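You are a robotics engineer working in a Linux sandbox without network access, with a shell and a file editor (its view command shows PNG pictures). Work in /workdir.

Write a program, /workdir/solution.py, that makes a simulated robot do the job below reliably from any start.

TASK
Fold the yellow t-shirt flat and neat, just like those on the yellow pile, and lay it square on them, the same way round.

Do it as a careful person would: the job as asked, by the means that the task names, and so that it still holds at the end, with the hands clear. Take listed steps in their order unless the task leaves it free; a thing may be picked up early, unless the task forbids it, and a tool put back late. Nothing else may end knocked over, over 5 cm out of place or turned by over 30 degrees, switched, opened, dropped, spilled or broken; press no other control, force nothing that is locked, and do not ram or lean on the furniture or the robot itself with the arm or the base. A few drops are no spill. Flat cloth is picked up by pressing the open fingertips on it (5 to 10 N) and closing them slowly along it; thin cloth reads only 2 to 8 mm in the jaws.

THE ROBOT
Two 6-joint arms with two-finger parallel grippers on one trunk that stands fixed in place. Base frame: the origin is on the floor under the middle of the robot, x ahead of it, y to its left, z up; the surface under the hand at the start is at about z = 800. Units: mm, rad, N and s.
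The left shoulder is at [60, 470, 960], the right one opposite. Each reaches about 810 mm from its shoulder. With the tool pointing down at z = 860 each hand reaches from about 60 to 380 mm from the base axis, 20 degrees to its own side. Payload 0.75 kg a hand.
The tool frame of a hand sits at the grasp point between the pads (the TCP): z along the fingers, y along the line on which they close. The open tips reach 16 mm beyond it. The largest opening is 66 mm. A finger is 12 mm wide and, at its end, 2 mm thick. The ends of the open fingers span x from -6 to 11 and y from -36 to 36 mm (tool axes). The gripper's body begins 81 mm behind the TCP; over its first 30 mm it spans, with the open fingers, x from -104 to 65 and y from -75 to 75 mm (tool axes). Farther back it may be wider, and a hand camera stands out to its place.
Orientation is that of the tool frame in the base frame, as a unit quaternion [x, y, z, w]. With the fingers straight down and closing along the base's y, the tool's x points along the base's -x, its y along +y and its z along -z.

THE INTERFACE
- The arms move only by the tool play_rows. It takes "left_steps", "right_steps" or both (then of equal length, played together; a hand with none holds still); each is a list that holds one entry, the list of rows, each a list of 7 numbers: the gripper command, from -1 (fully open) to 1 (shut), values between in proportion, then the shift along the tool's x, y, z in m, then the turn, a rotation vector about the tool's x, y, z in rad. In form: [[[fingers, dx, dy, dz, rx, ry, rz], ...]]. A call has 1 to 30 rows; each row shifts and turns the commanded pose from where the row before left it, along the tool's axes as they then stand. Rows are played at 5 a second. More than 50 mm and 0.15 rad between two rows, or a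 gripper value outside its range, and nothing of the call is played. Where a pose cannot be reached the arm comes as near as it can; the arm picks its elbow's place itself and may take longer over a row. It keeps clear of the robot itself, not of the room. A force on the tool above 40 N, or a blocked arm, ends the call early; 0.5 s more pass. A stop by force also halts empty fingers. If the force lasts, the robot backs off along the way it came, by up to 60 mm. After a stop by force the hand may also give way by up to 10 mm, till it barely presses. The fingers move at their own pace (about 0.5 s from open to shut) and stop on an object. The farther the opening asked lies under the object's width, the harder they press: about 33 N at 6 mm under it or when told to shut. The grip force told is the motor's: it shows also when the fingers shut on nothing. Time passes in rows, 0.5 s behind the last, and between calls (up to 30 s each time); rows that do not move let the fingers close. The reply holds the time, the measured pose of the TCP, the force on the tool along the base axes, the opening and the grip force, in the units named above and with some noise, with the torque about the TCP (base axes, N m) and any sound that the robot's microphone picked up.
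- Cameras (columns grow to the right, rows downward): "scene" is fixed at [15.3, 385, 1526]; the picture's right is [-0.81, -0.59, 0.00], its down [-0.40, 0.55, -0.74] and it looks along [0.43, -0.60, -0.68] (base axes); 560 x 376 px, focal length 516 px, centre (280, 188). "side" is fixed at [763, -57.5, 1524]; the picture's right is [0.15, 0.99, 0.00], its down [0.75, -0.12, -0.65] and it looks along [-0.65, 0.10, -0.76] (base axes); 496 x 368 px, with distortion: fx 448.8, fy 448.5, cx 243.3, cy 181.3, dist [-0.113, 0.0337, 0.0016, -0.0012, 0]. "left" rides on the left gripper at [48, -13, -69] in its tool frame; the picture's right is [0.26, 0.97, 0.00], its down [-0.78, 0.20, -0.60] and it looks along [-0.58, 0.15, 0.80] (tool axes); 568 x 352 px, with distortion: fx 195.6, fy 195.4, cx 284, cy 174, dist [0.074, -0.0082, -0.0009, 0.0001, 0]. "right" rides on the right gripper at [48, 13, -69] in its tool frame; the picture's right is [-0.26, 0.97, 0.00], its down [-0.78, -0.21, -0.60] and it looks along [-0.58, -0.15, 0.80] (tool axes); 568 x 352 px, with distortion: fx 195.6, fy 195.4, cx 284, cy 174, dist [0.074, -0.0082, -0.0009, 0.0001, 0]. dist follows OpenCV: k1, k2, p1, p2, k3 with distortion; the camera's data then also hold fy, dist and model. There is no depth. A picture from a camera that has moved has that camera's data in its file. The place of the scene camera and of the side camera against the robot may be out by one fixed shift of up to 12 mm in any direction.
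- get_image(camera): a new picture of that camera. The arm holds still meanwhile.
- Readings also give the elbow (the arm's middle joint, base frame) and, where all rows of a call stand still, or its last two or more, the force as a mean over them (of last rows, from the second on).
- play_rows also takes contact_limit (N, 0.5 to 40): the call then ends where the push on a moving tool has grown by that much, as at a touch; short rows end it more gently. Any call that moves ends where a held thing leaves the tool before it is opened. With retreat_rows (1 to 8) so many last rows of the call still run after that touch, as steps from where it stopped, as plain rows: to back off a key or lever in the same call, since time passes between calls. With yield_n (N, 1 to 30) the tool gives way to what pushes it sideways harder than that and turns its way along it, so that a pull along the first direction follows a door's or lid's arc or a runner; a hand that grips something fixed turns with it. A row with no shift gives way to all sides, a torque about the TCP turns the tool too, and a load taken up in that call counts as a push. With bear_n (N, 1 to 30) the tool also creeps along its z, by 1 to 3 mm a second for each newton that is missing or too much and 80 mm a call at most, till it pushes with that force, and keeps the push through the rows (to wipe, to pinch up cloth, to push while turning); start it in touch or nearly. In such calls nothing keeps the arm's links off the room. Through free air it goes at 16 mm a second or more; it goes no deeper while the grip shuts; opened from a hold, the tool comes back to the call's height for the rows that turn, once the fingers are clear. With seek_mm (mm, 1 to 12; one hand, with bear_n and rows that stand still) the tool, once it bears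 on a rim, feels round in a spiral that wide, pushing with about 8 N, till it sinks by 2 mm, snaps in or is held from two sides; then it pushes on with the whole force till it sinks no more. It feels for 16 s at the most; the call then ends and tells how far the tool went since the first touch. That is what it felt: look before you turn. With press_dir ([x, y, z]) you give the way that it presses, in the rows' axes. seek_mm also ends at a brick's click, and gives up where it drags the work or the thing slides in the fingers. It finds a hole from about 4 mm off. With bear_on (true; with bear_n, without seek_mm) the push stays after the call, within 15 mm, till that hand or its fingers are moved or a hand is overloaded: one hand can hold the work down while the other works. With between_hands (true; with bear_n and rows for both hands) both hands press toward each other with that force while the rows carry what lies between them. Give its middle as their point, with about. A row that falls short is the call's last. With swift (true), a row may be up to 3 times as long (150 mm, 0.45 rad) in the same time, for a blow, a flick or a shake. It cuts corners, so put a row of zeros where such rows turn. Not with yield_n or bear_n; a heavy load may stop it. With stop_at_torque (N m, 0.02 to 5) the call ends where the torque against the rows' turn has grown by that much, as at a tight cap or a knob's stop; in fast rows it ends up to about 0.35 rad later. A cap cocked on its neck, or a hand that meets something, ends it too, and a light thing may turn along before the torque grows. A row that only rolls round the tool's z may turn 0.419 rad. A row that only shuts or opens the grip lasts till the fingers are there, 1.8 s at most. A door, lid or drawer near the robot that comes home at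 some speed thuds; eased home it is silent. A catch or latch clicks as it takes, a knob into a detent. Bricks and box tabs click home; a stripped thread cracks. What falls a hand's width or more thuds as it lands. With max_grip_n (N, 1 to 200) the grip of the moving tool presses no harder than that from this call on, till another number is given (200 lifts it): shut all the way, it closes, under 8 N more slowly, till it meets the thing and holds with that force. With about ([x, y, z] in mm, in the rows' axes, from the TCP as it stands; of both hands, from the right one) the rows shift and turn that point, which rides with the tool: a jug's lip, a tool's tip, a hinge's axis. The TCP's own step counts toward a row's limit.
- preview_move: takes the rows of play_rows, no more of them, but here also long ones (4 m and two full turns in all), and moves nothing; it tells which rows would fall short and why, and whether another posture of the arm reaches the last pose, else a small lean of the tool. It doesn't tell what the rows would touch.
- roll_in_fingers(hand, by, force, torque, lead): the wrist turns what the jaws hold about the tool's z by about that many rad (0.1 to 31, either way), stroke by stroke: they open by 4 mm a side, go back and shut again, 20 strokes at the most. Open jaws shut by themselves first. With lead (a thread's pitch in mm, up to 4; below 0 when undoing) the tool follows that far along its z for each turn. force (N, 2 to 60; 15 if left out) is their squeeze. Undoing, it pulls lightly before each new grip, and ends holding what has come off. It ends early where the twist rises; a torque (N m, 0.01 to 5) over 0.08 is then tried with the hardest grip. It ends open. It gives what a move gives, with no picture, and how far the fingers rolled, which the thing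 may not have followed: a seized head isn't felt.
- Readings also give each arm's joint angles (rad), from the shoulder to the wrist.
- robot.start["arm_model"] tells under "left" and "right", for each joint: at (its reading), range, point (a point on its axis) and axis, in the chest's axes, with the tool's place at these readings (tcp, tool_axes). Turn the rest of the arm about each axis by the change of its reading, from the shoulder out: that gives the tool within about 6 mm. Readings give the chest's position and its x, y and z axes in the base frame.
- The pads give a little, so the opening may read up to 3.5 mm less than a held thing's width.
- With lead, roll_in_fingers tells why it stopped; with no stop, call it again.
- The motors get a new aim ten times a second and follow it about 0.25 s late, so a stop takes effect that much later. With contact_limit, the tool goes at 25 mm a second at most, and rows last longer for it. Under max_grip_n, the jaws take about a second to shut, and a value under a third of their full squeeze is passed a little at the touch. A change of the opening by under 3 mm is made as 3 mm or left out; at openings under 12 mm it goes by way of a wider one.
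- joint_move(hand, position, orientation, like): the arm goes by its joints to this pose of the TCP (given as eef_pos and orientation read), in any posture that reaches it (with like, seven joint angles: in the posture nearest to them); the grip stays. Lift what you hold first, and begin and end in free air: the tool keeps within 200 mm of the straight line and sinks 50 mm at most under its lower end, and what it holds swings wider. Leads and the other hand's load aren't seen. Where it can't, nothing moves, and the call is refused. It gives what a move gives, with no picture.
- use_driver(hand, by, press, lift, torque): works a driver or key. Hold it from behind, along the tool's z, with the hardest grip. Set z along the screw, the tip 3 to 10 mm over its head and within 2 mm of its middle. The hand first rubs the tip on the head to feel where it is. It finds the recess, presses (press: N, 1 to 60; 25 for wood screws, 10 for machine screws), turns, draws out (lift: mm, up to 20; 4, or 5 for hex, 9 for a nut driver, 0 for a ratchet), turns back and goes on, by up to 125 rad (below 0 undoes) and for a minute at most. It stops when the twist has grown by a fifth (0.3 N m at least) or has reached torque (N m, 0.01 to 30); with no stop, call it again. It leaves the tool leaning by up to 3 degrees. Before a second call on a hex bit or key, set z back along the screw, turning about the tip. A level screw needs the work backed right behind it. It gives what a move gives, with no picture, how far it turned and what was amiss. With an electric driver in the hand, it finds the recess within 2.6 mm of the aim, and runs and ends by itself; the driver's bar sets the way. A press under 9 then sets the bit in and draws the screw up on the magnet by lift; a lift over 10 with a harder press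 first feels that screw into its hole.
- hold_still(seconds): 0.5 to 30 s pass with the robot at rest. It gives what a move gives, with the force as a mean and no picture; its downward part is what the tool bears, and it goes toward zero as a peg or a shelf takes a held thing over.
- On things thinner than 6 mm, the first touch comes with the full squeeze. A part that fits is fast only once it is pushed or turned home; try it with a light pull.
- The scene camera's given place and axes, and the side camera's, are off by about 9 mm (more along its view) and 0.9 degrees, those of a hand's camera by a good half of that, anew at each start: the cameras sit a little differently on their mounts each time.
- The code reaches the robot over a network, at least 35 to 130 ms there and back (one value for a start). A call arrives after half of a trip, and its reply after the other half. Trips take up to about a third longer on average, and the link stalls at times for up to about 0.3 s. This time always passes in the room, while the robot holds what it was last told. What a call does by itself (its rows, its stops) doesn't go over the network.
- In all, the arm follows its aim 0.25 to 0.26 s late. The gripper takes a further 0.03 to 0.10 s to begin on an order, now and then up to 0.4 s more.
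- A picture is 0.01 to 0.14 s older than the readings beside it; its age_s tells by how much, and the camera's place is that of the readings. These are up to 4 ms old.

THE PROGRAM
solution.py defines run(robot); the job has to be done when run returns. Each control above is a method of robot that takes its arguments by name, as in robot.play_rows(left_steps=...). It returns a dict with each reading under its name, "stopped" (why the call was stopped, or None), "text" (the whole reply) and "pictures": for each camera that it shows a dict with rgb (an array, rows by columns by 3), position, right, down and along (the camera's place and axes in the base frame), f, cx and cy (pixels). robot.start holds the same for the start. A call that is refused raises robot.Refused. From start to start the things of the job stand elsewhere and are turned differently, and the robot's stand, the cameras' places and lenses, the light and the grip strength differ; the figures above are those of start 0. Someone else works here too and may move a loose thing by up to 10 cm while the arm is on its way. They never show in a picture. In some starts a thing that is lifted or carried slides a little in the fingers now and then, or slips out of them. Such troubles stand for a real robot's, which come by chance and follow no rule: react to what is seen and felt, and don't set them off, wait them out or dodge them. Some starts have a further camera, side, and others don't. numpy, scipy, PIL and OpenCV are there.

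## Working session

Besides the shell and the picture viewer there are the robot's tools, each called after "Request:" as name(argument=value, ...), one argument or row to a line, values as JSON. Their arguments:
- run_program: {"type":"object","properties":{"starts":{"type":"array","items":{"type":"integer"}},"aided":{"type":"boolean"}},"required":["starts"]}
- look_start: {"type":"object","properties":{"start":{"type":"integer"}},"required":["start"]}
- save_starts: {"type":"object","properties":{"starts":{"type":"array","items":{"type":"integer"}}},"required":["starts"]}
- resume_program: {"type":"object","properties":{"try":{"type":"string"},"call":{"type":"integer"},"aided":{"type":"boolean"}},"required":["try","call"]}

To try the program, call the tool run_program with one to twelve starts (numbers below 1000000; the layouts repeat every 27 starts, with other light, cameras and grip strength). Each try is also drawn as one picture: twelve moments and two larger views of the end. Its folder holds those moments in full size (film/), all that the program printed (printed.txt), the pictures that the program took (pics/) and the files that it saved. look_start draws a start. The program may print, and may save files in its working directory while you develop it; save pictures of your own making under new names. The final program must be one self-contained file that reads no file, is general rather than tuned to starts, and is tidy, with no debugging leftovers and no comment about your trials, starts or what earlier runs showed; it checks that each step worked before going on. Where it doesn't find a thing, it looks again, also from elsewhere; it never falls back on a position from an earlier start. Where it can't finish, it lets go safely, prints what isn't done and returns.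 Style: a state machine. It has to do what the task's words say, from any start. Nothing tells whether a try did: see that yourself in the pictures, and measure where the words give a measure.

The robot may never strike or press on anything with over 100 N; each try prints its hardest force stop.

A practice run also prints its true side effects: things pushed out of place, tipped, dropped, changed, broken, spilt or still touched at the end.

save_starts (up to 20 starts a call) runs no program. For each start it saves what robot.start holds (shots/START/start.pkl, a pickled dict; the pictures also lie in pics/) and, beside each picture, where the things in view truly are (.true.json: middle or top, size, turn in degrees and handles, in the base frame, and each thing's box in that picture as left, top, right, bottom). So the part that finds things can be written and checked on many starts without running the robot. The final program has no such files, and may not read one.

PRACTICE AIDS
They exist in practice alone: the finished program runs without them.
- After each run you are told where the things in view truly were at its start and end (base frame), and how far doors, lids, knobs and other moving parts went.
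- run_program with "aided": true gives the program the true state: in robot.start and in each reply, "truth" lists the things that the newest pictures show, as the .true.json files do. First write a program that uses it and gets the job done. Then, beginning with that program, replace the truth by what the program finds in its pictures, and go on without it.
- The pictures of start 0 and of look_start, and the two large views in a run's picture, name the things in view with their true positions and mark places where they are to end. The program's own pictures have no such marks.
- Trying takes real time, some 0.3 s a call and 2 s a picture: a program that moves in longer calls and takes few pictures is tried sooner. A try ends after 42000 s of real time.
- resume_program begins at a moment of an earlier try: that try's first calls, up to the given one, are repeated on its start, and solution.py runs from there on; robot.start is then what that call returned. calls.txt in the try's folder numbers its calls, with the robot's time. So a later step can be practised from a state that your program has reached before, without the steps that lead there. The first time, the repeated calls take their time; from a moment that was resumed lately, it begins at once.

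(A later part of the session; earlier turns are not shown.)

```bash
cd /workdir; cat src/a_geom.py src/b_view.py; cat dev/r9.py dev/hooks.py tools/build.sh
```

```text
"""Fold the yellow t-shirt and lay it on the yellow pile.

Lengths are in mm, angles in degrees unless a name says otherwise; all places are in the base frame.
"""
from typing import NamedTuple

import cv2
import numpy as np
from scipy.spatial import cKDTree
from scipy.spatial.transform import Rotation

TABLE = 800.0
HANDS = ('left', 'right')
OTHER = {'left': 'right', 'right': 'left'}
SIDE = {'left': 1.0, 'right': -1.0}
SHOULDER = {'left': np.array([60.0, 470.0, 960.0]), 'right': np.array([60.0, -470.0, 960.0])}
UPPER_ARM, FOREARM, HAND, CRANK = 305.9, 300.0, 200.0, 0.196
JOINT_LOW = np.array([-3.0, -1.81, 0.42, -2.87, -1.8, -2.87])
JOINT_HIGH = np.array([3.0, 1.2, 3.05, 2.87, 2.17, 2.87])
UP = np.array([0.0, 0.0, 1.0])
AHEAD, LEFT = np.array([1.0, 0.0]), np.array([0.0, 1.0])


# ---------------------------------------------------------------- geometry

def unit(v):
    return np.asarray(v, float) / max(np.linalg.norm(v), 1e-9)


def heading(v):
    return float(np.degrees(np.arctan2(v[1], v[0])))


def direction(angle):
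    return np.array([np.cos(np.radians(angle)), np.sin(np.radians(angle))])


def left_of(v):
    return np.array([-v[1], v[0]])


def wrap(angle, period=360.0):
    return (angle + period / 2) % period - period / 2


def turn(vector):
    return Rotation.from_rotvec(np.radians(vector)).as_matrix()


def tool_axes(yaw, lean=0.0, toward=0.0):
    """Fingers down and closing along y, turned by yaw, then leaning their tips toward a heading."""
    x, y = direction(toward)
    return turn([y * lean, -x * lean, 0.0]) @ turn(UP * yaw) @ np.diag([-1.0, 1.0, -1.0])


def joint_angles(hand, place, axes):
    """Waist, shoulder, elbow, roll, pitch and turn (rad) for a tool pose; None if it is too far."""
    wrist = place - HAND * axes[:, 2] - SHOULDER[hand]
    waist, out = np.arctan2(wrist[1], wrist[0]), np.hypot(wrist[0], wrist[1])
    cosine = (wrist @ wrist - UPPER_ARM ** 2 - FOREARM ** 2) / (2 * UPPER_ARM * FOREARM)
    if abs(cosine) > 1:
        return None
    elbow = np.arccos(cosine)
    shoulder = np.arctan2(out, wrist[2]) - np.arctan2(FOREARM * np.sin(elbow), UPPER_ARM + FOREARM * cosine)
    m = Rotation.from_euler('ZY', [waist, shoulder + elbow]).as_matrix().T @ axes
    roll, pitch, spin = np.arctan2(m[1, 2], m[0, 2]), np.arccos(np.clip(m[2, 2], -1, 1)), np.arctan2(m[2, 1], -m[2, 0])
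    if abs(roll) > np.pi / 2 + 0.6:
        roll, pitch, spin = roll - np.sign(roll) * np.pi, -pitch, spin - np.sign(spin) * np.pi
    return np.array([waist, shoulder - CRANK, elbow + CRANK, roll, pitch, spin])


def joint_margin(hand, place, axes):
    q = joint_angles(hand, place, axes)
    return -1.0 if q is None else float(np.minimum(q - JOINT_LOW, JOINT_HIGH - q).min())


def joint_lines(hand, place, axes):
    """The direction of each joint's axis and a point on it."""
    q = joint_angles(hand, place, axes)
    if q is None:
        return np.zeros((6, 3)), np.zeros((6, 3))
    out = np.array([np.cos(q[0]), np.sin(q[0]), 0.0])
    across, base = np.cross(UP, out), SHOULDER[hand]
    elbow = base + UPPER_ARM * (out * np.sin(q[1] + CRANK) + UP * np.cos(q[1] + CRANK))
    fore = out * np.sin(q[1] + q[2]) + UP * np.cos(q[1] + q[2])
    wrist = elbow + FOREARM * fore
    pitch = Rotation.from_rotvec(fore * q[3]).apply(across)
    return np.array([UP, across, across, fore, pitch, axes[:, 2]]), np.array([base, base, elbow, wrist, wrist, wrist])


def displaced(lines, offsets, place):
    """Where joint offsets (degrees) carry a point of the hand, and how they turn the hand."""
    rotation = np.eye(3)
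    for step, point in zip(turn(lines[0] * offsets[:, None])[::-1], lines[1][::-1]):
        place, rotation = point + step @ (place - point), step @ rotation
    return place, rotation


class Grid:
    """A raster on a level plane: rows run from far to near, columns from left to right."""

    def __init__(self, near, far, right, left, step):
        self.origin, self.step = np.array([far, left], float), step
        self.shape = (int((far - near) / step), int((left - right) / step))
        self.places = self.place(np.stack(np.indices(self.shape)[::-1], -1))

    def place(self, pixel):
        return self.origin - np.asarray(pixel, float)[..., ::-1] * self.step

    def pixel(self, place):
        return ((self.origin - np.asarray(place, float)[..., :2]) / self.step)[..., ::-1]

    def read(self, image, place):
        u, v = np.moveaxis(np.rint(self.pixel(place)).astype(int), -1, 0)
        return image[np.clip(v, 0, self.shape[0] - 1), np.clip(u, 0, self.shape[1] - 1)]

    def fill(self, polygon):
        image = np.zeros(self.shape, np.uint8)
        return cv2.fillPoly(image, [np.rint(self.pixel(polygon) * 8).astype(np.int32)], 1, shift=3) > 0


def disc(radius):
    return cv2.getStructuringElement(cv2.MORPH_ELLIPSE, (2 * int(radius) + 1,) * 2)


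def morph(mask, operation, radius):
    return cv2.morphologyEx(mask.astype(np.uint8), operation, disc(radius)) > 0


# ---------------------------------------------------------------- cameras

class View:
    """A picture from a hand's camera, with the pose that the motors told for it."""

    def __init__(self, hand, picture, place, axes):
        self.hand, self.picture, self.tool = hand, picture, axes
        self.lines = joint_lines(hand, place, axes)
        self.told = np.array(picture['position'], float), np.column_stack([picture[k] for k in ('right', 'down', 'along')])
        self.position, self.axes = self.told
        self.rgb = np.asarray(picture['rgb'], np.float32)

    def pose(self, errors):
        """The camera's pose under six joint offsets and the turn and shift of its mount."""
        position, rotation = displaced(self.lines, errors[:6], self.told[0] + self.tool @ errors[9:])
        return position, rotation @ turn(self.tool @ errors[6:9]) @ self.told[1]

    def project(self, points):
        x, y, z = np.moveaxis((points - self.position) @ self.axes, -1, 0)
        x, y = x / np.maximum(z, 1e-3), y / np.maximum(z, 1e-3)
        seen = (z > 1) & (x * x + y * y < 3.2)
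        r2 = np.minimum(x * x + y * y, 4.0)
        k1, k2, p1, p2, k3 = self.picture.get('dist', np.zeros(5))
        k = 1 + r2 * (k1 + r2 * (k2 + r2 * k3))
        x, y = x * k + 2 * p1 * x * y + p2 * (r2 + 2 * x * x), y * k + p1 * (r2 + 2 * y * y) + 2 * p2 * x * y
        u = self.picture['cx'] + self.picture['f'] * x
        v = self.picture['cy'] + self.picture.get('fy', self.picture['f']) * y
        return u, v, seen & (u >= 1) & (u <= self.rgb.shape[1] - 2) & (v >= 1) & (v <= self.rgb.shape[0] - 2)

    def flatten(self, image, grid, height=TABLE):
        """The image as it falls on a level plane, and where it does."""
        u, v, seen = self.project(np.dstack([grid.places, np.full(grid.shape, height)]))
        u, v = (np.where(seen, w, -9).astype(np.float32) for w in (u, v))
        return cv2.remap(image.astype(np.float32), u, v, cv2.INTER_LINEAR), seen

    def rays(self, places, height=TABLE):
        return (np.column_stack([places, np.full(len(places), height)]) - self.position) @ self.axes


def landing(position, axes, rays, height=TABLE):
    rays = rays @ axes.T
    return position[:2] + rays[:, :2] * (height - position[2]) / rays[:, 2:]


class Calibration:
    """The offsets of each arm's joints and camera, found by making pictures of the bench agree."""

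    SPREAD = np.array([1.0, 0.5, 0.5, 2.2, 1.8, 2.5, 0.35, 0.35, 0.35, 3.0, 3.0, 3.0])
    GRID = Grid(250, 830, -800, 480, 2.5)
    PATCH = 13

    def __init__(self):
        self.errors = {hand: np.zeros(12) for hand in HANDS}

    def correct(self, view):
        view.position, view.axes = view.pose(self.errors[view.hand])
        return view

    def true_pose(self, hand, place, axes):
        place, rotation = displaced(joint_lines(hand, place, axes), self.errors[hand][:6], place)
        return place, rotation @ axes

    def motor_pose(self, hand, place, axes):
        place, rotation = displaced(joint_lines(hand, place, axes), -self.errors[hand][:6], place)
        return place, rotation @ axes

    def texture(self, view):
        """The bench's grain and marks seen from above, without cloth and fingers."""
        smooth = cv2.GaussianBlur(view.rgb, (0, 0), 1.5) + 2
        foreign = (smooth[..., 2] < 0.53 * smooth[..., 1]) | (smooth.max(-1) < 70)
        foreign = morph(morph(foreign, cv2.MORPH_OPEN, 3), cv2.MORPH_DILATE, 6)
        tone = np.log(view.rgb[..., 1] + 5) + np.log(view.rgb[..., 2] + 5)
        flat, seen = view.flatten(np.dstack([tone, foreign]), self.GRID)
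        steep = np.linalg.norm(self.GRID.places - view.position[:2], axis=-1) < 1.7 * (view.position[2] - TABLE)
        good = (seen & steep & (flat[..., 1] < 0.01)).astype(np.float32)
        fine, coarse = (cv2.GaussianBlur(flat[..., 0] * good, (0, 0), s) / (cv2.GaussianBlur(good, (0, 0), s) + 1e-6)
                        for s in (1.0, 5.0))
        image = (np.tanh((fine - coarse) / 0.15) * good).astype(np.float32)
        inner = cv2.erode(good, np.ones((self.PATCH + 6,) * 2), borderValue=0).astype(np.uint8)
        marks = cv2.goodFeaturesToTrack(image, 50, 0.01, 11, mask=inner, blockSize=9)
        return image, inner, np.zeros((0, 2), int) if marks is None else marks[:, 0].astype(int)

    def match(self, first, second, reach):
        """Rows of (pixel in the first, pixel in the second, sharpness along both axes)."""
        half, rows = self.PATCH, []
        source, target = np.pad(first[0], half), np.pad(second[0], half + reach)
        for u, v in first[2]:
            if not second[1][v, u]:
                continue
            score = cv2.matchTemplate(target[v:v + 2 * (half + reach) + 1, u:u + 2 * (half + reach) + 1],
                                      source[v:v + 2 * half + 1, u:u + 2 * half + 1], cv2.TM_CCOEFF_NORMED)
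            _, best, _, (i, j) = cv2.minMaxLoc(score)
            if best < 0.6 or min(i, j) == 0 or max(i, j) == 2 * reach:
                continue
            before, after = np.array([score[j, i - 1], score[j - 1, i]]), np.array([score[j, i + 1], score[j + 1, i]])
            bend = 2 * best - before - after + 1e-5
            found = np.array([u + i - reach, v + j - reach]) + (after - before) / (2 * bend)
            rows.append([u, v, *found, *np.sqrt(np.minimum(bend, 0.08) / (1.1 - best))])
        return np.array(rows).reshape(-1, 6)

    def solve(self, views):
        """Fits the offsets; returns how many marks agree afterwards."""
        agreed = 0
        for reach, scales in ((24, (15, 6, 3)), (10, (4, 2)), (4, (1.5,))):
            textures = [self.texture(self.correct(view)) for view in views]
            links = []
            for a, b in np.ndindex(len(views), len(views)):
                rows = self.match(textures[a], textures[b], reach) if a != b else []
                if len(rows):
                    links.append((a, b, views[a].rays(self.GRID.place(rows[:, :2])),
                                  views[b].rays(self.GRID.place(rows[:, 2:4])), rows[:, :3:-1]))
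            if not links:
                return 0
            for scale in scales:
                agreed = self.adjust(views, links, scale)
        for view in views:
            self.correct(view)
        return agreed

    def adjust(self, views, links, scale):
        spread = np.tile(self.SPREAD, 2)

        def gaps(x):
            poses = [view.pose(x.reshape(2, 12)[HANDS.index(view.hand)]) for view in views]
            return np.vstack([(landing(*poses[a], p) - landing(*poses[b], q)) * w for a, b, p, q, w in links])

        x = np.concatenate([self.errors[hand] for hand in HANDS])
        gap = gaps(x)
        slope = np.stack([(gaps(x + 0.01 * step) - gap) / 0.01 for step in np.eye(24)], -1)
        change = np.zeros(24)
        for _ in range(12):
            miss = np.linalg.norm(gap + slope @ change, axis=1)
            weight = 1 / (1 + (miss / scale) ** 2) / (3 * scale)
            change = np.linalg.lstsq(np.vstack([(slope * weight[:, None, None]).reshape(-1, 24), np.diag(1 / spread)]),
                                     np.concatenate([-(gap * weight[:, None]).ravel(), -x / spread]), rcond=None)[0]
        self.errors = dict(zip(HANDS, (x + change).reshape(2, 12)))
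        return int((miss < 1.5).sum())
def run(robot):
    job = Job(robot)
    aided = 'truth' in robot.start
    state = restore(job) or 'calibrate'
    DEV['peek'] = aided
    cleared = False
    while state != 'done':
        t = job.arms.reading['time_s']
        if aided and (t > 240 and state in ('pick_up', 'lay_flat', 'cross') or cleared and state in ('pick_up', 'lay_flat', 'cross') or job.troubles > 4 or t > 420):
            print('dev stop'); break
        last, state = state, job.step(state)
        if aided and last == 'inspect' and not cleared:
            print('verdict', job.stacked)
            peek(job.arms, 'scene')
            job.stacked, cleared, state = False, True, 'clear_pile'
    note(job, state)


# ================================================================ DEV ONLY
import pickle, time, os, traceback
np.set_printoptions(precision=1, suppress=True, linewidth=220)
DEV = dict(state='', n=0, t0=time.time(), calls=0)
def LOG(*a):
    with open('log.txt', 'a') as f: print(*a, file=f)
_play, _view = Arms.play_rows, Arms.view
def play_rows(self, queue, pressing):
    t = self.reading['time_s']; DEV['calls'] += 1; err = None
    stop = None
    try: stop = _play(self, queue, pressing)
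    except Trouble as e: err = e
    o = f"  #{DEV['calls']} rows={len(queue)} t={self.reading['time_s']} dt={self.reading['time_s']-t:.1f} wall={time.time()-DEV['t0']:.0f}"
    for h in HANDS:
        if queue[0][h] != queue[-1][h] or queue[-1][h].grip < 1:
            a = self.actual(h); g = queue[-1][h]
            o += f"\n      {h[0]} {np.array(g[:6]).round().astype(int).tolist()} err={np.subtract(a[:3], g[:3])} F={self.force(h)} open={a.grip}"
    extra = [l for l in self.reading['text'].split('\n') if not l.startswith(('time_s', 'left', 'right', 'chest', 'stops so far'))]
    LOG(o, extra or '', err or '', stop or '')
    if err: raise err
    if DEV.get('peek') and any(queue[-1][h].grip < 1 and queue[0][h] != queue[-1][h] for h in HANDS) and max(queue[-1][h].z for h in HANDS if queue[-1][h].grip < 1) > 800:
        peek(self, 'side' if 'side' in self.robot.start['pictures'] or DEV.get('side') else 'scene')
        for c in DEV.get('also', {}).get(DEV['state'], []): peek(self, c)
    return stop
def view(self, hand):
    v = _view(self, hand); DEV['n'] += 1; DEV['calls'] += 1
    pickle.dump({'pic': v.picture, 'cam': hand, 'rep': {k: x for k, x in self.reading.items() if k != 'pictures'}}, open(f"v{DEV['n']:03d}_{DEV['state']}_{hand}.pkl", 'wb'))
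    for t in self.reading.get('truth', []):
        if 'board' in t['name']: DEV['board'] = t
        if 'folded' in t['name']: DEV['top' if t['centre'][2] > 830 else 'low'] = t
    return v
Arms.play_rows, Arms.view = play_rows, view
def peek(arms, cam):
    r = arms.robot.get_image(camera=cam); p = r['pictures'][cam]; DEV['calls'] += 1
    arms.reading.update({k: v for k, v in r.items() if k != 'truth'})
    for t in r.get('truth', []):
        if t['name'] == 'yellow t-shirt': LOG('      peek truth', np.array(t['own_corners'], int).tolist(), 'neck', t['neck'], 'top', t['top_z'])
    cv2.imwrite(f"k{DEV['calls']:03d}_{DEV['state']}_{cam}.png", p['rgb'][..., ::-1])
def save(job, state):
    d = {k: ('NT', type(v).__name__, tuple(v)) if hasattr(v, '_fields') else v for k, v in vars(job).items() if k not in ('arms', 'grasps') and isinstance(v, (int, float, str, tuple, list, dict, np.ndarray))}
    if job.shirt is not None: d['shirt'] = ('PATCH', job.shirt.outline)
    d['has_side'] = 'side' in job.arms.robot.start['pictures'] or DEV.get('side', False)
    pickle.dump(dict(job=d, errors=job.arms.calibration.errors, aim=job.arms.aim, goal={h: tuple(p) for h, p in job.arms.goal.items()}, sense=job.arms.sense, state=state, calls=DEV['calls'], n=DEV['n'],
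                     key=[job.arms.reading[k] for k in ('time_s', 'left_eef_pos', 'right_eef_pos')]), open(f"s{DEV['calls']:03d}_{state}.pk", 'wb'))
    pickle.dump(job.arms.calibration.errors, open('cal.pk', 'wb'))
def restore(job):
    import glob
    r = job.arms.reading; best = None
    if r['time_s'] < 1: return None
    for f in sorted(glob.glob('/workdir/runs/*/s[0-9]*.pk')):
        D = pickle.load(open(f, 'rb')); k = D['key']
        e = abs(k[0]-r['time_s'])*.3+np.abs(np.subtract(k[1], r['left_eef_pos'])).sum()+np.abs(np.subtract(k[2], r['right_eef_pos'])).sum()
        if best is None or e < best[0]: best = e, f, D
    e, f, D = best; LOG('restored', f, e); print('restored', f, round(e, 1))
    for k, v in D['job'].items():
        if isinstance(v, tuple) and isinstance(v[0], str) and v[0] == 'NT': v = globals()[v[1]](*v[2])
        elif isinstance(v, tuple) and isinstance(v[0], str) and v[0] == 'PATCH':
            S = Sight([], Grid(150, 950, -850, 460, 2.0)); S.seen[:] = True; v = Patch(S, v[1])
        setattr(job, k, v)
    DEV['side'] = D['job'].get('has_side')
    job.arms.calibration.errors = D['errors']; job.arms.aim = D['aim']; job.arms.goal = {h: Pose(*p) for h, p in D['goal'].items()}
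    job.arms.sense = D.get('sense', job.arms.sense)
    DEV['calls'], DEV['n'] = D['calls'], D['n']
    return D['state']
def note(job, state):
    DEV['state'] = state
    try: save(job, state)
    except Exception as e: LOG('save failed', e)
    LOG('==', state, 'call', DEV['calls'], 't', job.arms.reading['time_s'])
    for t in job.arms.reading.get('truth', []):
        if t['name'] == 'yellow t-shirt': LOG('   truth', np.array(t['own_corners'], int).tolist(), 'neck', t['neck'], 'top', t['top_z'], 'corners', np.array(t['corners'], int).tolist())
    if 'board' in DEV: LOG('   board truth', DEV['board']['centre'], DEV['board']['yaw'] + 90, 'top', DEV.get('top', {}).get('centre'), DEV.get('top', {}).get('yaw'), 'seen', job.board and (job.board.centre, round(heading(job.board.along))))
def VARIANT(*options):
    try: return options[int(os.getcwd().split('start')[1].split('_')[0]) % len(options)]
    except Exception: return options[0]
def PAR(name, default):
    if 'par' not in DEV:
        import glob, json, shutil
        DEV['par'] = {}
        for f in sorted(glob.glob('/workdir/dev/queue/*.json')):
            if 'runs' not in os.getcwd(): break
            try: os.rename(f, 'par.json')
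            except OSError: continue
            DEV['par'] = json.load(open('par.json')); print('PAR', DEV['par']); LOG('PAR', DEV['par']); break
    return DEV['par'].get(name, default)
def LOOK(arms):
    for h in HANDS: arms.view(h)
_step = Job.step
def step(self, state):
    note(self, state)
    new = _step(self, state)
    if new in ('recover', 'give_up'): LOG('TROUBLE in', state)
    print(round(self.arms.reading['time_s']), state, end=' | ')
    return new
Job.step = step
#!/bin/bash
cd /workdir; cat src/[a-y]_*.py dev/hooks.py dev/$1.py > solution.py; python3 -m py_compile solution.py && echo built
```

```bash
cd /workdir; sed -n 295,376p src/e_job.py
```

```text
    def side_grasps(self, side):
        """How to take a side: the left hand by its hem corner, the right one by its cuff."""
        shirt, skew = self.shirt, skew_of(side.along)
        corner = shirt.tip(unit(side.out - side.along), side.origin, 170)
        cuff = shirt.tip(unit(side.out + 0.22 * side.along), side.place(CUFF_TOP - (30, 0)), 100)
        way = shirt.pointing(cuff, 50.0)
        depth = np.clip((self.edge + 12 - cuff[0]) / max(-way[0], 0.1), 30, 55)
        askew = (-90, 20) if side.is_right else (-20, 90)
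        return {'left': Grasp(corner + side.place(CORNER_HOLD) - side.origin, side.out, skew - 90, askew=askew),
                'right': Grasp(cuff - way * depth, way, skew + (90 if skew < 45 else -90))}

    def lay_flat(self):
        """Hangs the shirt by one side and draws it over the bench's edge, which turns it over and smooths it.

        If it comes to lie face down, that side is folded in.
        """
        arms = self.arms
        self.lays += 1
        pinch(arms, self.side_grasps(self.side))
        yaws = {hand: arms.goal[hand].yaw - skew_of(self.side.along) for hand in HANDS}
        fold = min(self.edge + 376, 712.0)

        def move(rows, start, speed, lean=20.0, middle=-5.0, taut=4.0):
            for row in rows:
                half = np.sqrt(np.sum((CUFF_HOLD - CORNER_HOLD) ** 2) - np.sum(np.subtract(*row) ** 2)) / 2 + taut
                places = {hand: (start + beyond, middle + SIDE[hand] * half, TABLE + height) for hand, (beyond, height) in zip(HANDS, row)}
                arms.to({hand: Pose(*place, comfortable(hand, place, yaws[hand]), lean, 0.0, SHUT) for hand, place in places.items()}, speed, 2)
            arms.wait().play()
            check_hold(arms, HANDS)

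        arms.shift(HANDS, rise=70.0)
        move(HOIST, self.edge, FAST, middle=20.0, taut=0.0)
        move(LOWER, self.edge, STEADY + 60, middle=20.0)
        move(DRAW, fold, STEADY + 60)
        if self.face_up:
            move(TUCK, fold, STEADY, 30.0, middle=-13.0, taut=1.0)
        else:
            move(DROP, fold, STEADY, 30.0)
        release_flap(arms, -AHEAD if self.face_up else AHEAD).play()
        self.tucked = self.face_up
        return 'assess'

    # ------------------------------------------------------------ folding

    def far_fold(self):
        """The far fold as a side: its end at the hem and its direction; its misfit tells how crooked it is."""
        side, along = self.side, np.arange(30.0, 410.0, 10.0)
        depth = self.shirt.profile(-side.out, side.origin, along * (left_of(-side.out) @ side.along))
        slope, level = np.polyfit(along, depth, 1)
        way = unit(side.along - slope * side.out)
        return Side(side.place((0.0, -level)), way, left_of(way), np.abs(depth - level - slope * along).max())

    def neck_inset(self, fold):
        """How far the neck is from the far fold, and how far the outline there is from a collar's."""
        neck, misfit = find_neck(self.shirt, fold.along, fold.place((380.0, -FOLDED_WIDTH / 2)))
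        return -fold.local(neck)[1], misfit

    def lies_smooth(self):
        """Whether the outline is that of a flat shirt whose far side is folded in as far as it should be."""
        fold = self.far_fold()
        inset, collar = self.neck_inset(fold)
        depths = -fold.local(self.side.place([(0.0, 0.0), ARMPIT]))[:, 1]
        hem = self.shirt.profile(-fold.along, fold.place((60.0, 0.0)), np.arange(15.0, depths[0] - 12, 5.0))
        slant = np.ptp(hem) if len(hem) else np.inf
        corner = np.linalg.norm(self.shirt.outline - self.side.origin, axis=1).min()
        LOG('   smooth', np.round([self.side.misfit, skew_of(fold.along), fold.misfit, inset, collar, *depths, slant, corner, self.shirt.box(fold.along).length], 1))
        return (abs(skew_of(fold.along)) < 25 and fold.misfit < 16 and collar < 5 and abs(inset - FOLDED_WIDTH / 2 - 3) < 22
                and np.abs(depths - BODY_WIDTH + FLAP).max() < 36 and slant < 22 and corner < 22)

    def fold_near(self):
        """Draws the shirt nearer and square to the bench, and folds the near side in, a little farther at the hem."""
        arms, fold = self.arms, self.far_fold()
        widths = {'left': FOLDED_WIDTH - 19, 'right': np.clip(2 * self.neck_inset(fold)[0], FOLDED_WIDTH, FOLDED_WIDTH + 5)}
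        spots = {hand: fold.local(spot) for hand, spot in pinch(arms, self.side_grasps(self.side)).items()}
        far = 540 + 0.6 * max(self.edge - 270, 0.0)
        hem = farthest_left(far - 186) - 106
        drawn = {hand: Pose(far + spots[hand][1], hem + spots['left'][0] - spots[hand][0], TABLE + 25 + 20 * (hand == 'right'),
                            arms.goal[hand].yaw - skew_of(fold.along), grip=SHUT) for hand in HANDS}
        arms.shift(HANDS, rise=32.0)
        arms.to(drawn, STEADY - 60).wait().play()
        check_hold(arms, HANDS)
        flap = {hand: -spots[hand][1] - widths[hand] for hand in HANDS}
```

```bash
cd /workdir; cat src/d_arms.py
```

```text
# ---------------------------------------------------------------- moving

OPEN, SHUT = 66.0, 0.0
FINGERTIP = 16.0
FAST, STEADY, SLOW = 480.0, 240.0, 130.0
HAND_BALLS = np.array([(0, 50, -96, 33), (0, -50, -96, 33), (-85, 0, -110, 32), (48, 0, -69, 25),
                       (0, 0, -150, 40), (0, 0, -200, 45), (0, 0, -30, 30)], float)
CLEARANCE = 36.0


class Trouble(Exception):
    """A step did not work."""


class Pose(NamedTuple):
    """Where the fingertips truly are, how the tool is turned and leans, and the opening."""
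    x: float
    y: float
    z: float
    yaw: float = 0.0
    lean_x: float = 0.0
    lean_y: float = 0.0
    grip: float = OPEN

    @classmethod
    def of(cls, tcp, axes, grip):
        lean = unit(axes[:2, 2]) * np.degrees(np.arccos(np.clip(-axes[2, 2], -1, 1)))
        upright = turn([-lean[1], lean[0], 0.0]) @ axes
        return cls(*(tcp + FINGERTIP * axes[:, 2]), heading(-upright[:, 0]), *lean, grip)

    @property
    def place(self):
        return np.array([self.x, self.y])

    @property
    def lean(self):
        return np.array([self.lean_x, self.lean_y])

    @property
    def frame(self):
        axes = tool_axes(self.yaw, np.linalg.norm(self.lean), heading(self.lean))
        return np.array(self[:3]) - FINGERTIP * axes[:, 2], axes

    def at(self, place, z, **changes):
        return self._replace(x=place[0], y=place[1], z=z, **changes)

    def moved(self, shift=(0.0, 0.0), rise=0.0, **changes):
        return self.at(self.place + shift, self.z + rise, **changes)

    def leaning(self, lean):
        return self._replace(lean_x=lean[0], lean_y=lean[1])


def outward(hand, place):
    return unit(np.asarray(place)[:2] - SHOULDER[hand][:2])


def reaches(hand, pose):
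    return joint_margin(hand, *pose.frame) > 0.08


def comfortable(hand, place, yaw):
    """The nearest yaw that the wrist allows at a place."""
    waist = heading(outward(hand, place))
    return waist + np.clip(wrap(yaw - waist), -140, 140)


def within_reach(hand, pose):
    """The pose, leaning away from the shoulder as far as it has to; at the arm's full length it gives up its own lean and falls short."""
    way = outward(hand, pose.place)
    for give in np.linspace(0.0, 1.0, 9):
        for extra in np.arange(0.0, 112.0, 2.0):
            trial = pose.moved(-way * 28 * give).leaning(pose.lean * (1 - give) + way * extra)
            if reaches(hand, trial):
                return trial
    raise Trouble(f'the {hand} hand cannot reach {np.round(pose[:3])}')


def bulk(hand, pose):
    """Balls (x, y, z, radius) that fill a hand and its forearm."""
    place, axes = pose.frame
    elbow, wrist = joint_lines(hand, place, axes)[1][2:4]
    middles = np.vstack([place + HAND_BALLS[:, :3] @ axes.T, np.linspace(wrist, elbow, 6)[1:5]])
    return np.column_stack([middles, np.append(HAND_BALLS[:, 3], [32.0] * 4)])


def gap_between(first, second):
    first, second = first[..., :, None, :], second[..., None, :, :]
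    return (np.linalg.norm((first - second)[..., :3], axis=-1) - (first + second)[..., 3]).min((-1, -2))


def feasible(poses, moving):
    """The poses, with the moving hands leaning so that they reach them and keep clear of each other."""
    poses = {hand: within_reach(hand, poses[hand]) if hand in moving else poses[hand] for hand in HANDS}
    balls = {hand: bulk(hand, poses[hand]) for hand in HANDS}
    gap = gap_between(*balls.values())
    while gap < CLEARANCE:
        best = (gap + 0.5,)
        for hand in moving:
            inward = heading(poses[OTHER[hand]].place - poses[hand].place)
            for angle in (-50, 0, 50):
                pose = poses[hand].leaning(poses[hand].lean + 4 * direction(inward + angle))
                trial = bulk(hand, pose)
                if reaches(hand, pose) and (trial[:4, 2] - trial[:4, 3]).min() > TABLE + 5:
                    best = max(best, (gap_between(trial, balls[OTHER[hand]]), hand, pose, trial), key=lambda option: option[0])
        if len(best) == 1:
            break
        gap, hand, poses[hand], balls[hand] = best
    return poses


def between(start, end, share):
    moving = [hand for hand in HANDS if start[hand] != end[hand]]
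    return feasible({**start, **{hand: Pose(*(np.array(start[hand]) * (1 - share) + np.array(end[hand]) * share))
                                 for hand in moving}}, moving)


def placed(hand, x, y, z, yaw=0.0, lean=0.0, grip=OPEN):
    return Pose(x, y, z, yaw, *(outward(hand, (x, y)) * lean), grip)


def mirrored(x, y, z, yaw=0.0, lean=0.0, grip=OPEN):
    """Poses for both hands; y and yaw are the left one's."""
    return {hand: placed(hand, x, SIDE[hand] * y, z, SIDE[hand] * yaw, lean, grip) for hand in HANDS}


class Arms:
    """Queues straight moves between poses and plays them as rows."""

    def __init__(self, robot):
        self.robot, self.reading = robot, dict(robot.start)
        self.calibration = Calibration()
        self.queue = []
        self.sense = {hand: np.zeros(6) for hand in HANDS}
        self.start_from_reading({hand: self.opening(hand) for hand in HANDS})

    def measured(self, hand):
        return (np.array(self.reading[hand + '_eef_pos'], float),
                Rotation.from_quat(self.reading[hand + '_orientation']).as_matrix())

    def actual(self, hand):
        return Pose.of(*self.calibration.true_pose(hand, *self.measured(hand)), self.opening(hand))

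    def opening(self, hand):
        return float(self.reading[hand + '_opening'])

    def force(self, hand):
        return np.array(self.reading[hand + '_wrist_force'], float)

    def start_from_reading(self, grips):
        self.aim = {hand: self.measured(hand) for hand in HANDS}
        self.joints = dict.fromkeys(HANDS)
        self.goal = {}
        for hand in HANDS:
            pose = self.actual(hand)
            waist = heading(outward(hand, pose.place))
            self.goal[hand] = pose._replace(yaw=waist + wrap(pose.yaw - waist), grip=grips[hand])
        self.reached = self.goal

    def forget_queue(self):
        self.queue, self.goal = [], self.reached

    def to(self, poses, speed=STEADY, rows=1):
        start = self.goal
        end = feasible({**start, **poses}, poses)
        for hand in poses:
            change = np.subtract(end[hand], start[hand])
            length = max(np.linalg.norm(change[:3]), 5.8 * np.linalg.norm(change[3:6]))
            rows = max(rows, int(np.ceil(5 * length / speed - 1e-6)))
        self.queue += [between(start, end, share) for share in np.arange(1, rows + 1) / rows]
        self.goal = end
        return self

    def shift(self, hands, shift=(0.0, 0.0), rise=0.0, speed=STEADY, rows=1, **changes):
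        return self.to({hand: self.goal[hand].moved(shift, rise, **changes) for hand in hands}, speed, rows)

    def wait(self, rows=1):
        return self.to({}, rows=rows)

    def play(self, pressing=False):
        """Plays the queue; after a stop without a push on the hands it goes on at half the speed."""
        queue, self.queue = self.queue, []
        stops = 0
        while queue:
            rows, queue = queue[:28], queue[28:]
            stop = self.play_rows(rows, pressing)
            if not stop:
                continue
            stops += 1
            self.aim = {hand: self.measured(hand) for hand in HANDS}
            if stops > 2 or max(np.linalg.norm(self.force(hand)) for hand in HANDS) > 26 or 'force' in stop:
                self.start_from_reading({hand: SHUT if self.opening(hand) < 20 else self.opening(hand) for hand in HANDS})
                raise Trouble(stop)
            here = {hand: np.array(self.actual(hand)) for hand in HANDS}
            gaps = [sum(np.linalg.norm((row[hand] - here[hand])[[0, 1, 2, 6]]) for hand in HANDS) for row in rows]
            rest = rows[int(np.argmin(gaps)):]
            for hand in HANDS:
                if self.reading[hand + '_joint angles'][3] < CRANK + 0.03:
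                    self.bend_elbow(hand, rest[0][hand])
            queue = [rest[0]] + [row for pair in zip(rest, rest[1:]) for row in (between(*pair, 0.5), pair[1])] + queue

    def bend_elbow(self, hand, pose):
        """Brings an arm whose elbow has gone past straight back to its usual posture."""
        place, axes = self.calibration.motor_pose(hand, *within_reach(hand, pose.moved(rise=15.0)).frame)
        joints = joint_angles(hand, place, axes) * (-SIDE[hand], 1, 1, -SIDE[hand], 1, -SIDE[hand])
        try:
            self.reading.update(self.robot.joint_move(hand=hand, position=place.tolist(), like=np.insert(joints, 2, 0.0).tolist(),
                                                      orientation=Rotation.from_matrix(axes).as_quat().tolist()))
        except self.robot.Refused as refusal:
            print(f'the {hand} elbow stays straight: {refusal}')
        self.aim[hand] = self.measured(hand)

    def command(self, hand, pose, pressing):
        """What to tell the motors: each joint leads by its friction, and the shoulder by its sag too."""
        frame = self.calibration.motor_pose(hand, *pose.frame)
        joints = joint_angles(hand, *frame)
        if pressing:
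            self.sense[hand][1:3] = np.minimum(self.sense[hand][1:3] + 1, 1)
        elif joints is not None and self.joints[hand] is not None:
            self.sense[hand] = np.clip(self.sense[hand] + np.degrees(joints - self.joints[hand]) / 0.3, -1, 1)
        self.joints[hand] = joints
        lines = joint_lines(hand, *frame)
        load = np.linalg.norm((lines[1][3] - lines[1][0])[:2]) / (UPPER_ARM + FOREARM)
        lead = self.sense[hand] * (0.1, 1.35 * load, 0.35, 0.0, 0.2, 0.0) - (0.0, 2.0 * load - 0.7, 0.0, 0.0, 0.3, 0.0)
        place, rotation = displaced(lines, lead, frame[0])
        return place, rotation @ frame[1]

    def play_rows(self, queue, pressing):
        steps, aim = {hand: [] for hand in HANDS}, dict(self.aim)
        for row in queue:
            for hand in HANDS:
                place, axes = aim[hand]
                new_place, new_axes = self.command(hand, row[hand], pressing)
                shift = axes.T @ (new_place - place) / 1000
                rotation = Rotation.from_matrix(axes.T @ new_axes).as_rotvec()
                shift *= min(1.0, 0.148 / (np.linalg.norm(shift) + 1e-9))
                rotation *= min(1.0, 0.44 / (np.linalg.norm(rotation) + 1e-9))
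                steps[hand].append([float(np.clip(1 - 2 * row[hand].grip / OPEN, -1, 1)), *shift.tolist(), *rotation.tolist()])
                aim[hand] = place + axes @ shift * 1000, axes @ Rotation.from_rotvec(rotation).as_matrix()
        rows = np.array(steps['left'] + steps['right'])
        swift = np.linalg.norm(rows[:, 1:4], axis=1).max() > 0.0497 or np.linalg.norm(rows[:, 4:], axis=1).max() > 0.149
        try:
            reply = self.robot.play_rows(left_steps=[steps['left']], right_steps=[steps['right']], swift=bool(swift))
        except self.robot.Refused as refusal:
            raise Trouble(f'a move was refused: {refusal}')
        self.reading.update(reply)
        self.aim, self.reached = aim, queue[-1]
        if reply['stopped']:
            return reply['stopped']
        if max(np.linalg.norm(self.measured(hand)[0] - aim[hand][0]) for hand in HANDS) > 55:
            return 'a move fell short'
        if queue[-2:] == [queue[-1]] * 2:
            for hand in HANDS:
                self.trim(hand)
        return None

    def trim(self, hand):
        """Takes up an offset of the command that shows while the hand rests in the air."""
        (place, axes), wanted = self.measured(hand), self.calibration.motor_pose(hand, *self.reached[hand].frame)
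        shift, rotation = place - wanted[0], axes @ wanted[1].T
        free = self.reached[hand].z > TABLE + 100 and np.linalg.norm(self.force(hand)) < 13
        if free and (np.linalg.norm(shift) > 18 or Rotation.from_matrix(rotation).magnitude() > 0.15):
            self.aim[hand] = self.aim[hand][0] + shift, rotation @ self.aim[hand][1]

    def view(self, hand):
        reply = self.robot.get_image(camera=hand)
        self.reading.update(reply)
        return self.calibration.correct(View(hand, reply['pictures'][hand], *self.measured(hand)))

    def views(self, poses):
        self.to(poses, FAST).wait(2).play()
        return [self.view(hand) for hand in poses]


# ---------------------------------------------------------------- handling cloth

PRESS = 8.0
CAUGHT, HELD = 1.5, 0.6


class Grasp(NamedTuple):
    """Where one fingertip comes down on the cloth, and in which direction and how far off the other one does.

    A thick rim curls up as the inner fingertip presses; with a tilt (open, shut), the outer one gets under it.
    """
    spot: np.ndarray
    way: np.ndarray
    yaw_near: float = 0.0
    span: float = 50.0
    askew: tuple = (-40, 40)
    tilt: tuple = (0.0, 0.0)
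    meet: float = 15.0
    floor: float = TABLE
    lean: int = 0


def straddling(pose, way):
    """The pose shifted so that the inner fingertip is at its place and the outer one at its height."""
    edge, jaw, _ = pose.frame[1].T
    corner = edge * (2.5 - 8.5 * np.clip(edge[2] / 0.15, -1, 1))
    half = jaw * np.sign(jaw[:2] @ way) * pose.grip / 2
    return pose.moved(half[:2] - corner[:2], -corner[2] - half[2])


def pinch_options(hand, grasp):
    """Open and shut poses on the bench, each with a cost that grows as it leans or is askew to the rim."""
    options = []
    for askew in range(grasp.askew[0], grasp.askew[1] + 1, 10):
        way = direction(heading(grasp.way) + askew)
        across = left_of(way) * (1.0 if left_of(way) @ outward(hand, grasp.spot) > 0 else -1.0)
        yaw = grasp.yaw_near + wrap(heading(way) - 90 - grasp.yaw_near, 180)
        twist = yaw - heading(outward(hand, grasp.spot))
        yaw -= 180 * np.sign(twist) * (abs(twist) > 150)
        for lean in range(grasp.lean, 43, 6):
            wide = straddling(Pose(*grasp.spot, grasp.floor, yaw, *(across * lean - way * grasp.tilt[0]), grasp.span), way)
            shut = straddling(Pose(*(grasp.spot + way * grasp.meet), grasp.floor, yaw,
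                                   *(across * lean - way * grasp.tilt[1]), SHUT), way)
            if all(reaches(hand, pose) for pose in (wide.moved(rise=-PRESS), wide.moved(rise=25.0), shut)):
                options.append((lean + 1.2 * abs(askew), wide, shut))
    return options


def pinch_poses(arms, grasps):
    """The cheapest open and shut poses in which the hands keep clear of each other."""
    options = [pinch_options(hand, grasps[hand]) if hand in grasps else [(0, arms.goal[hand], None)] for hand in HANDS]
    if not all(options):
        raise Trouble('the cloth is out of reach')
    left, right = (np.array([bulk(hand, wide) for _, wide, _ in own]) for hand, own in zip(HANDS, options))
    cost = np.add.outer(*([option[0] for option in own] for own in options))
    cost = cost + 10 * np.maximum(CLEARANCE + 4 - gap_between(left[:, None], right[None]), 0)
    best = np.unravel_index(np.argmin(cost), cost.shape)
    return {hand: own[index][1:] for hand, own, index in zip(HANDS, options, best) if hand in grasps}


def pinch(arms, grasps, hover=45.0):
    """Presses the open fingertips down across the rims and closes them slowly, sweeping inward.

    A hand that stays empty tries again a little deeper. Returns the spots that the hands hold.
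    """
    spots = {}
    for attempt in range(3):
        plans = pinch_poses(arms, grasps)
        if attempt:
            arms.shift(grasps, rise=40.0, grip=30.0)
        else:
            arms.to({hand: wide.moved(rise=hover + 40) for hand, (wide, _) in plans.items()}, FAST)
        arms.to({hand: wide.moved(rise=hover) for hand, (wide, _) in plans.items()}).play()
        depths = dict.fromkeys(plans, PRESS)

        def pressed(which):
            return {hand: plan[which].moved(-outward(hand, plan[which].place) * 0.4 * depths[hand], -depths[hand])
                    for hand, plan in plans.items()}

        arms.to(pressed(0), SLOW).play(pressing=True)
        for hand in plans:
            push, stretch = arms.force(hand)[2], np.linalg.norm(arms.goal[hand].place - SHOULDER[hand][:2])
            if not 5.5 < push < 14:
                depths[hand] += np.clip((np.clip(push, 8, 11) - push) / np.interp(stretch, (500, 630), (1.6, 0.7)), -4, 10)
        arms.to(pressed(0)).to(pressed(1), rows=5 + 3 * any(grasp.tilt[1] for grasp in grasps.values())).wait().play(pressing=True)
        spots.update({hand: grasp.spot for hand, grasp in grasps.items()})
        grasps = {hand: grasp._replace(spot=grasp.spot - grasp.way * 7, span=min(grasp.span + 10, OPEN))
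                  for hand, grasp in grasps.items() if arms.opening(hand) < CAUGHT}
        if not grasps:
            return spots
    raise Trouble('the fingers catch no cloth')


def check_hold(arms, hands):
    for hand in hands:
        if arms.opening(hand) < HELD:
            raise Trouble(f'the {hand} hand holds no cloth')


def let_go(arms, away, opening=45.0):
    """Opens the hands and draws them up and off the cloth, each in its direction."""
    arms.shift(away, rise=1.0, grip=opening).wait()
    arms.to({hand: arms.goal[hand].moved(way * 25, 35) for hand, way in away.items()}, SLOW + 60)
    arms.shift(away, rise=60.0, speed=FAST, grip=OPEN)
    return arms


def release_flap(arms, way, opening=30.0):
    """Opens a little and draws the hands up and along the flap, so that its end falls flat."""
    arms.shift(HANDS, way * 0.4 * opening, grip=opening).wait()
    arms.shift(HANDS, way * 18, 28.0, SLOW)
    arms.shift(HANDS, rise=60.0, speed=FAST)
    return arms


def folded_over(pose, way):
    """The yaw that a hand needs once the rim that it holds is folded over along a direction."""
    return pose.yaw - 2 * wrap(pose.yaw + 90 - heading(way), 180)


# ---------------------------------------------------------------- sliding the board

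RUN_UP = 30.0
BOARD_SPREAD = (BOARD_LENGTH ** 2 + BOARD_WIDTH ** 2) / 14


class Push(NamedTuple):
    """A push on one of the board's edges; the board travels along an arc, at a slant to that edge, and turns by a twist.

    The fields may be arrays that hold many pushes.
    """
    x: float
    y: float
    angle: float
    edge: float
    twist: float
    slant: float
    travel: float

    def way(self, share=1.0):
        return direction(self.angle + self.edge + self.slant + share * self.twist / 2)

    def board(self, share=1.0):
        return np.array([*((self.x, self.y) + self.way(share) * share * self.travel), self.angle + share * self.twist])

    def facing(self, share):
        return direction(self.angle + self.edge + share * self.twist)

    def fingers(self, share, gap):
        """Where the middle between the fingertips is, a gap behind the edge."""
        depth = np.where(self.edge % 180, BOARD_WIDTH, BOARD_LENGTH) / 2
        aside = depth * np.tan(np.radians(self.slant)) + BOARD_SPREAD * np.radians(self.twist) / self.travel
        return self.board(share)[:2] - self.facing(share) * (depth + gap) - left_of(self.facing(share)) * aside

    def on_bench(self):
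        """The x of the nearer and of the farther fingertip as they come down."""
        half = np.abs(self.facing(0.0)[1]) * OPEN / 2
        return self.fingers(0.0, RUN_UP)[0] - half, self.fingers(0.0, RUN_UP)[0] + half


def extents(states):
    """How far boards (x, y, heading) reach ahead, to the left and to the right."""
    x, y, angle = np.atleast_2d(states).T
    cos, sin = np.abs(direction(angle))
    half = (BOARD_LENGTH * sin + BOARD_WIDTH * cos) / 2
    return np.column_stack([x + (BOARD_LENGTH * cos + BOARD_WIDTH * sin) / 2, y + half, half - y])


def plan_push(board, goal, slack, edge, leftmost):
    """The first of up to three pushes that bring the board within a slack of a goal (x, y, heading), or None if it is there."""
    def off(states):
        miss = (states - goal) / slack
        return np.maximum(np.hypot(miss[:, 0], miss[:, 1]), np.abs(miss[:, 2]))

    states, costs, firsts = np.array([[*board.centre, heading(board.along)]]), np.zeros(1), None
    if off(states)[0] < 1:
        return None
    room = np.maximum(extents(states), extents(goal))[0] + (40.0, 5.0, 30.0)
    room[1] = max(room[1], leftmost)
    plans = []
    for _ in range(3):
        row, *choices = (choice.ravel() for choice in np.meshgrid(
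            np.arange(len(states)), (0, 90, 180, 270), np.arange(-28.0, 29.0, 4.0), (-6.0, 0.0, 6.0), (1, 45, 90, 140, 200, 270, 350)))
        push = Push(*states[row].T, *choices)
        direct = np.maximum(((goal[:2] - states[row, :2]) * push.way().T).sum(1), 10.0)
        push = push._replace(travel=np.where(push.travel > 1, push.travel, direct))
        ends, stretch = push.board().T, np.linalg.norm(push.fingers(0.0, RUN_UP).T - SHOULDER['right'][:2], axis=1)
        cost = costs[row] + 0.5 + push.travel / 250 + np.abs(push.twist) / 80 + np.abs(push.slant) / 60 + np.maximum(stretch - 640, 0) / 100
        keep = np.flatnonzero((push.on_bench()[1] > edge + 20) & (ends[:, 0] > edge + 35) & (np.abs(ends[:, 2]) < 38)
                              & (stretch > 315) & (stretch < 735) & (push.travel > 3.2 * np.abs(push.twist)) & (extents(ends) < room).all(1))
        if not len(keep):
            break
        total = (cost + np.maximum(off(ends), 0.3) + 2 * np.maximum(off(ends) - 0.7, 0))[keep]
        keep = keep[np.argsort(total)[:600]]
        states, costs, firsts = ends[keep], cost[keep], np.column_stack(push)[keep] if firsts is None else firsts[row[keep]]
        plans.append((total.min(), Push(*firsts[0])))
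    if not plans:
        raise Trouble('the board cannot be pushed')
    return min(plans)[1]


def push_board(arms, push, edge):
    """Pushes with the right hand's open fingertips, which glide on the bench; one that starts off the bench is held higher.

    The farther the arm reaches, the softer it is and the deeper it has to aim.
    """
    tilt = 3.0 * (push.on_bench()[0] < edge + 20) * np.sign(push.facing(0.0)[1])
    yaw = wrap(push.angle + push.edge, 180)

    def at(share, gap, rise=0.0):
        place, facing = push.fingers(share, gap), push.facing(share)
        z = TABLE + rise + np.interp(np.linalg.norm(place - SHOULDER['right'][:2]), (300.0, 520.0), (2.5, -4.0))
        poses = [Pose(*place, z, yaw + share * push.twist, *(facing * lean + left_of(facing) * tilt)) for lean in range(4, -50, -3)]
        return {'right': next((pose for pose in poses if reaches('right', pose)), poses[0])}

    arms.to(at(0, RUN_UP, 130), FAST).to(at(0, RUN_UP, 30)).to(at(0, RUN_UP), SLOW).play()
    ease = np.clip((arms.force('right')[2] - 14) / 3, 0.0, 4.0)
    arms.to(at(0, RUN_UP, ease)).to(at(0, 0, ease), SLOW / 2)
    for share in np.linspace(0, 1, int(push.travel / 75) + 2)[1:]:
        arms.to(at(share, -2, ease * (1 - share)), SLOW)
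    arms.to(at(1, RUN_UP, 12), SLOW).to(at(1, RUN_UP, 130), FAST).play()
```

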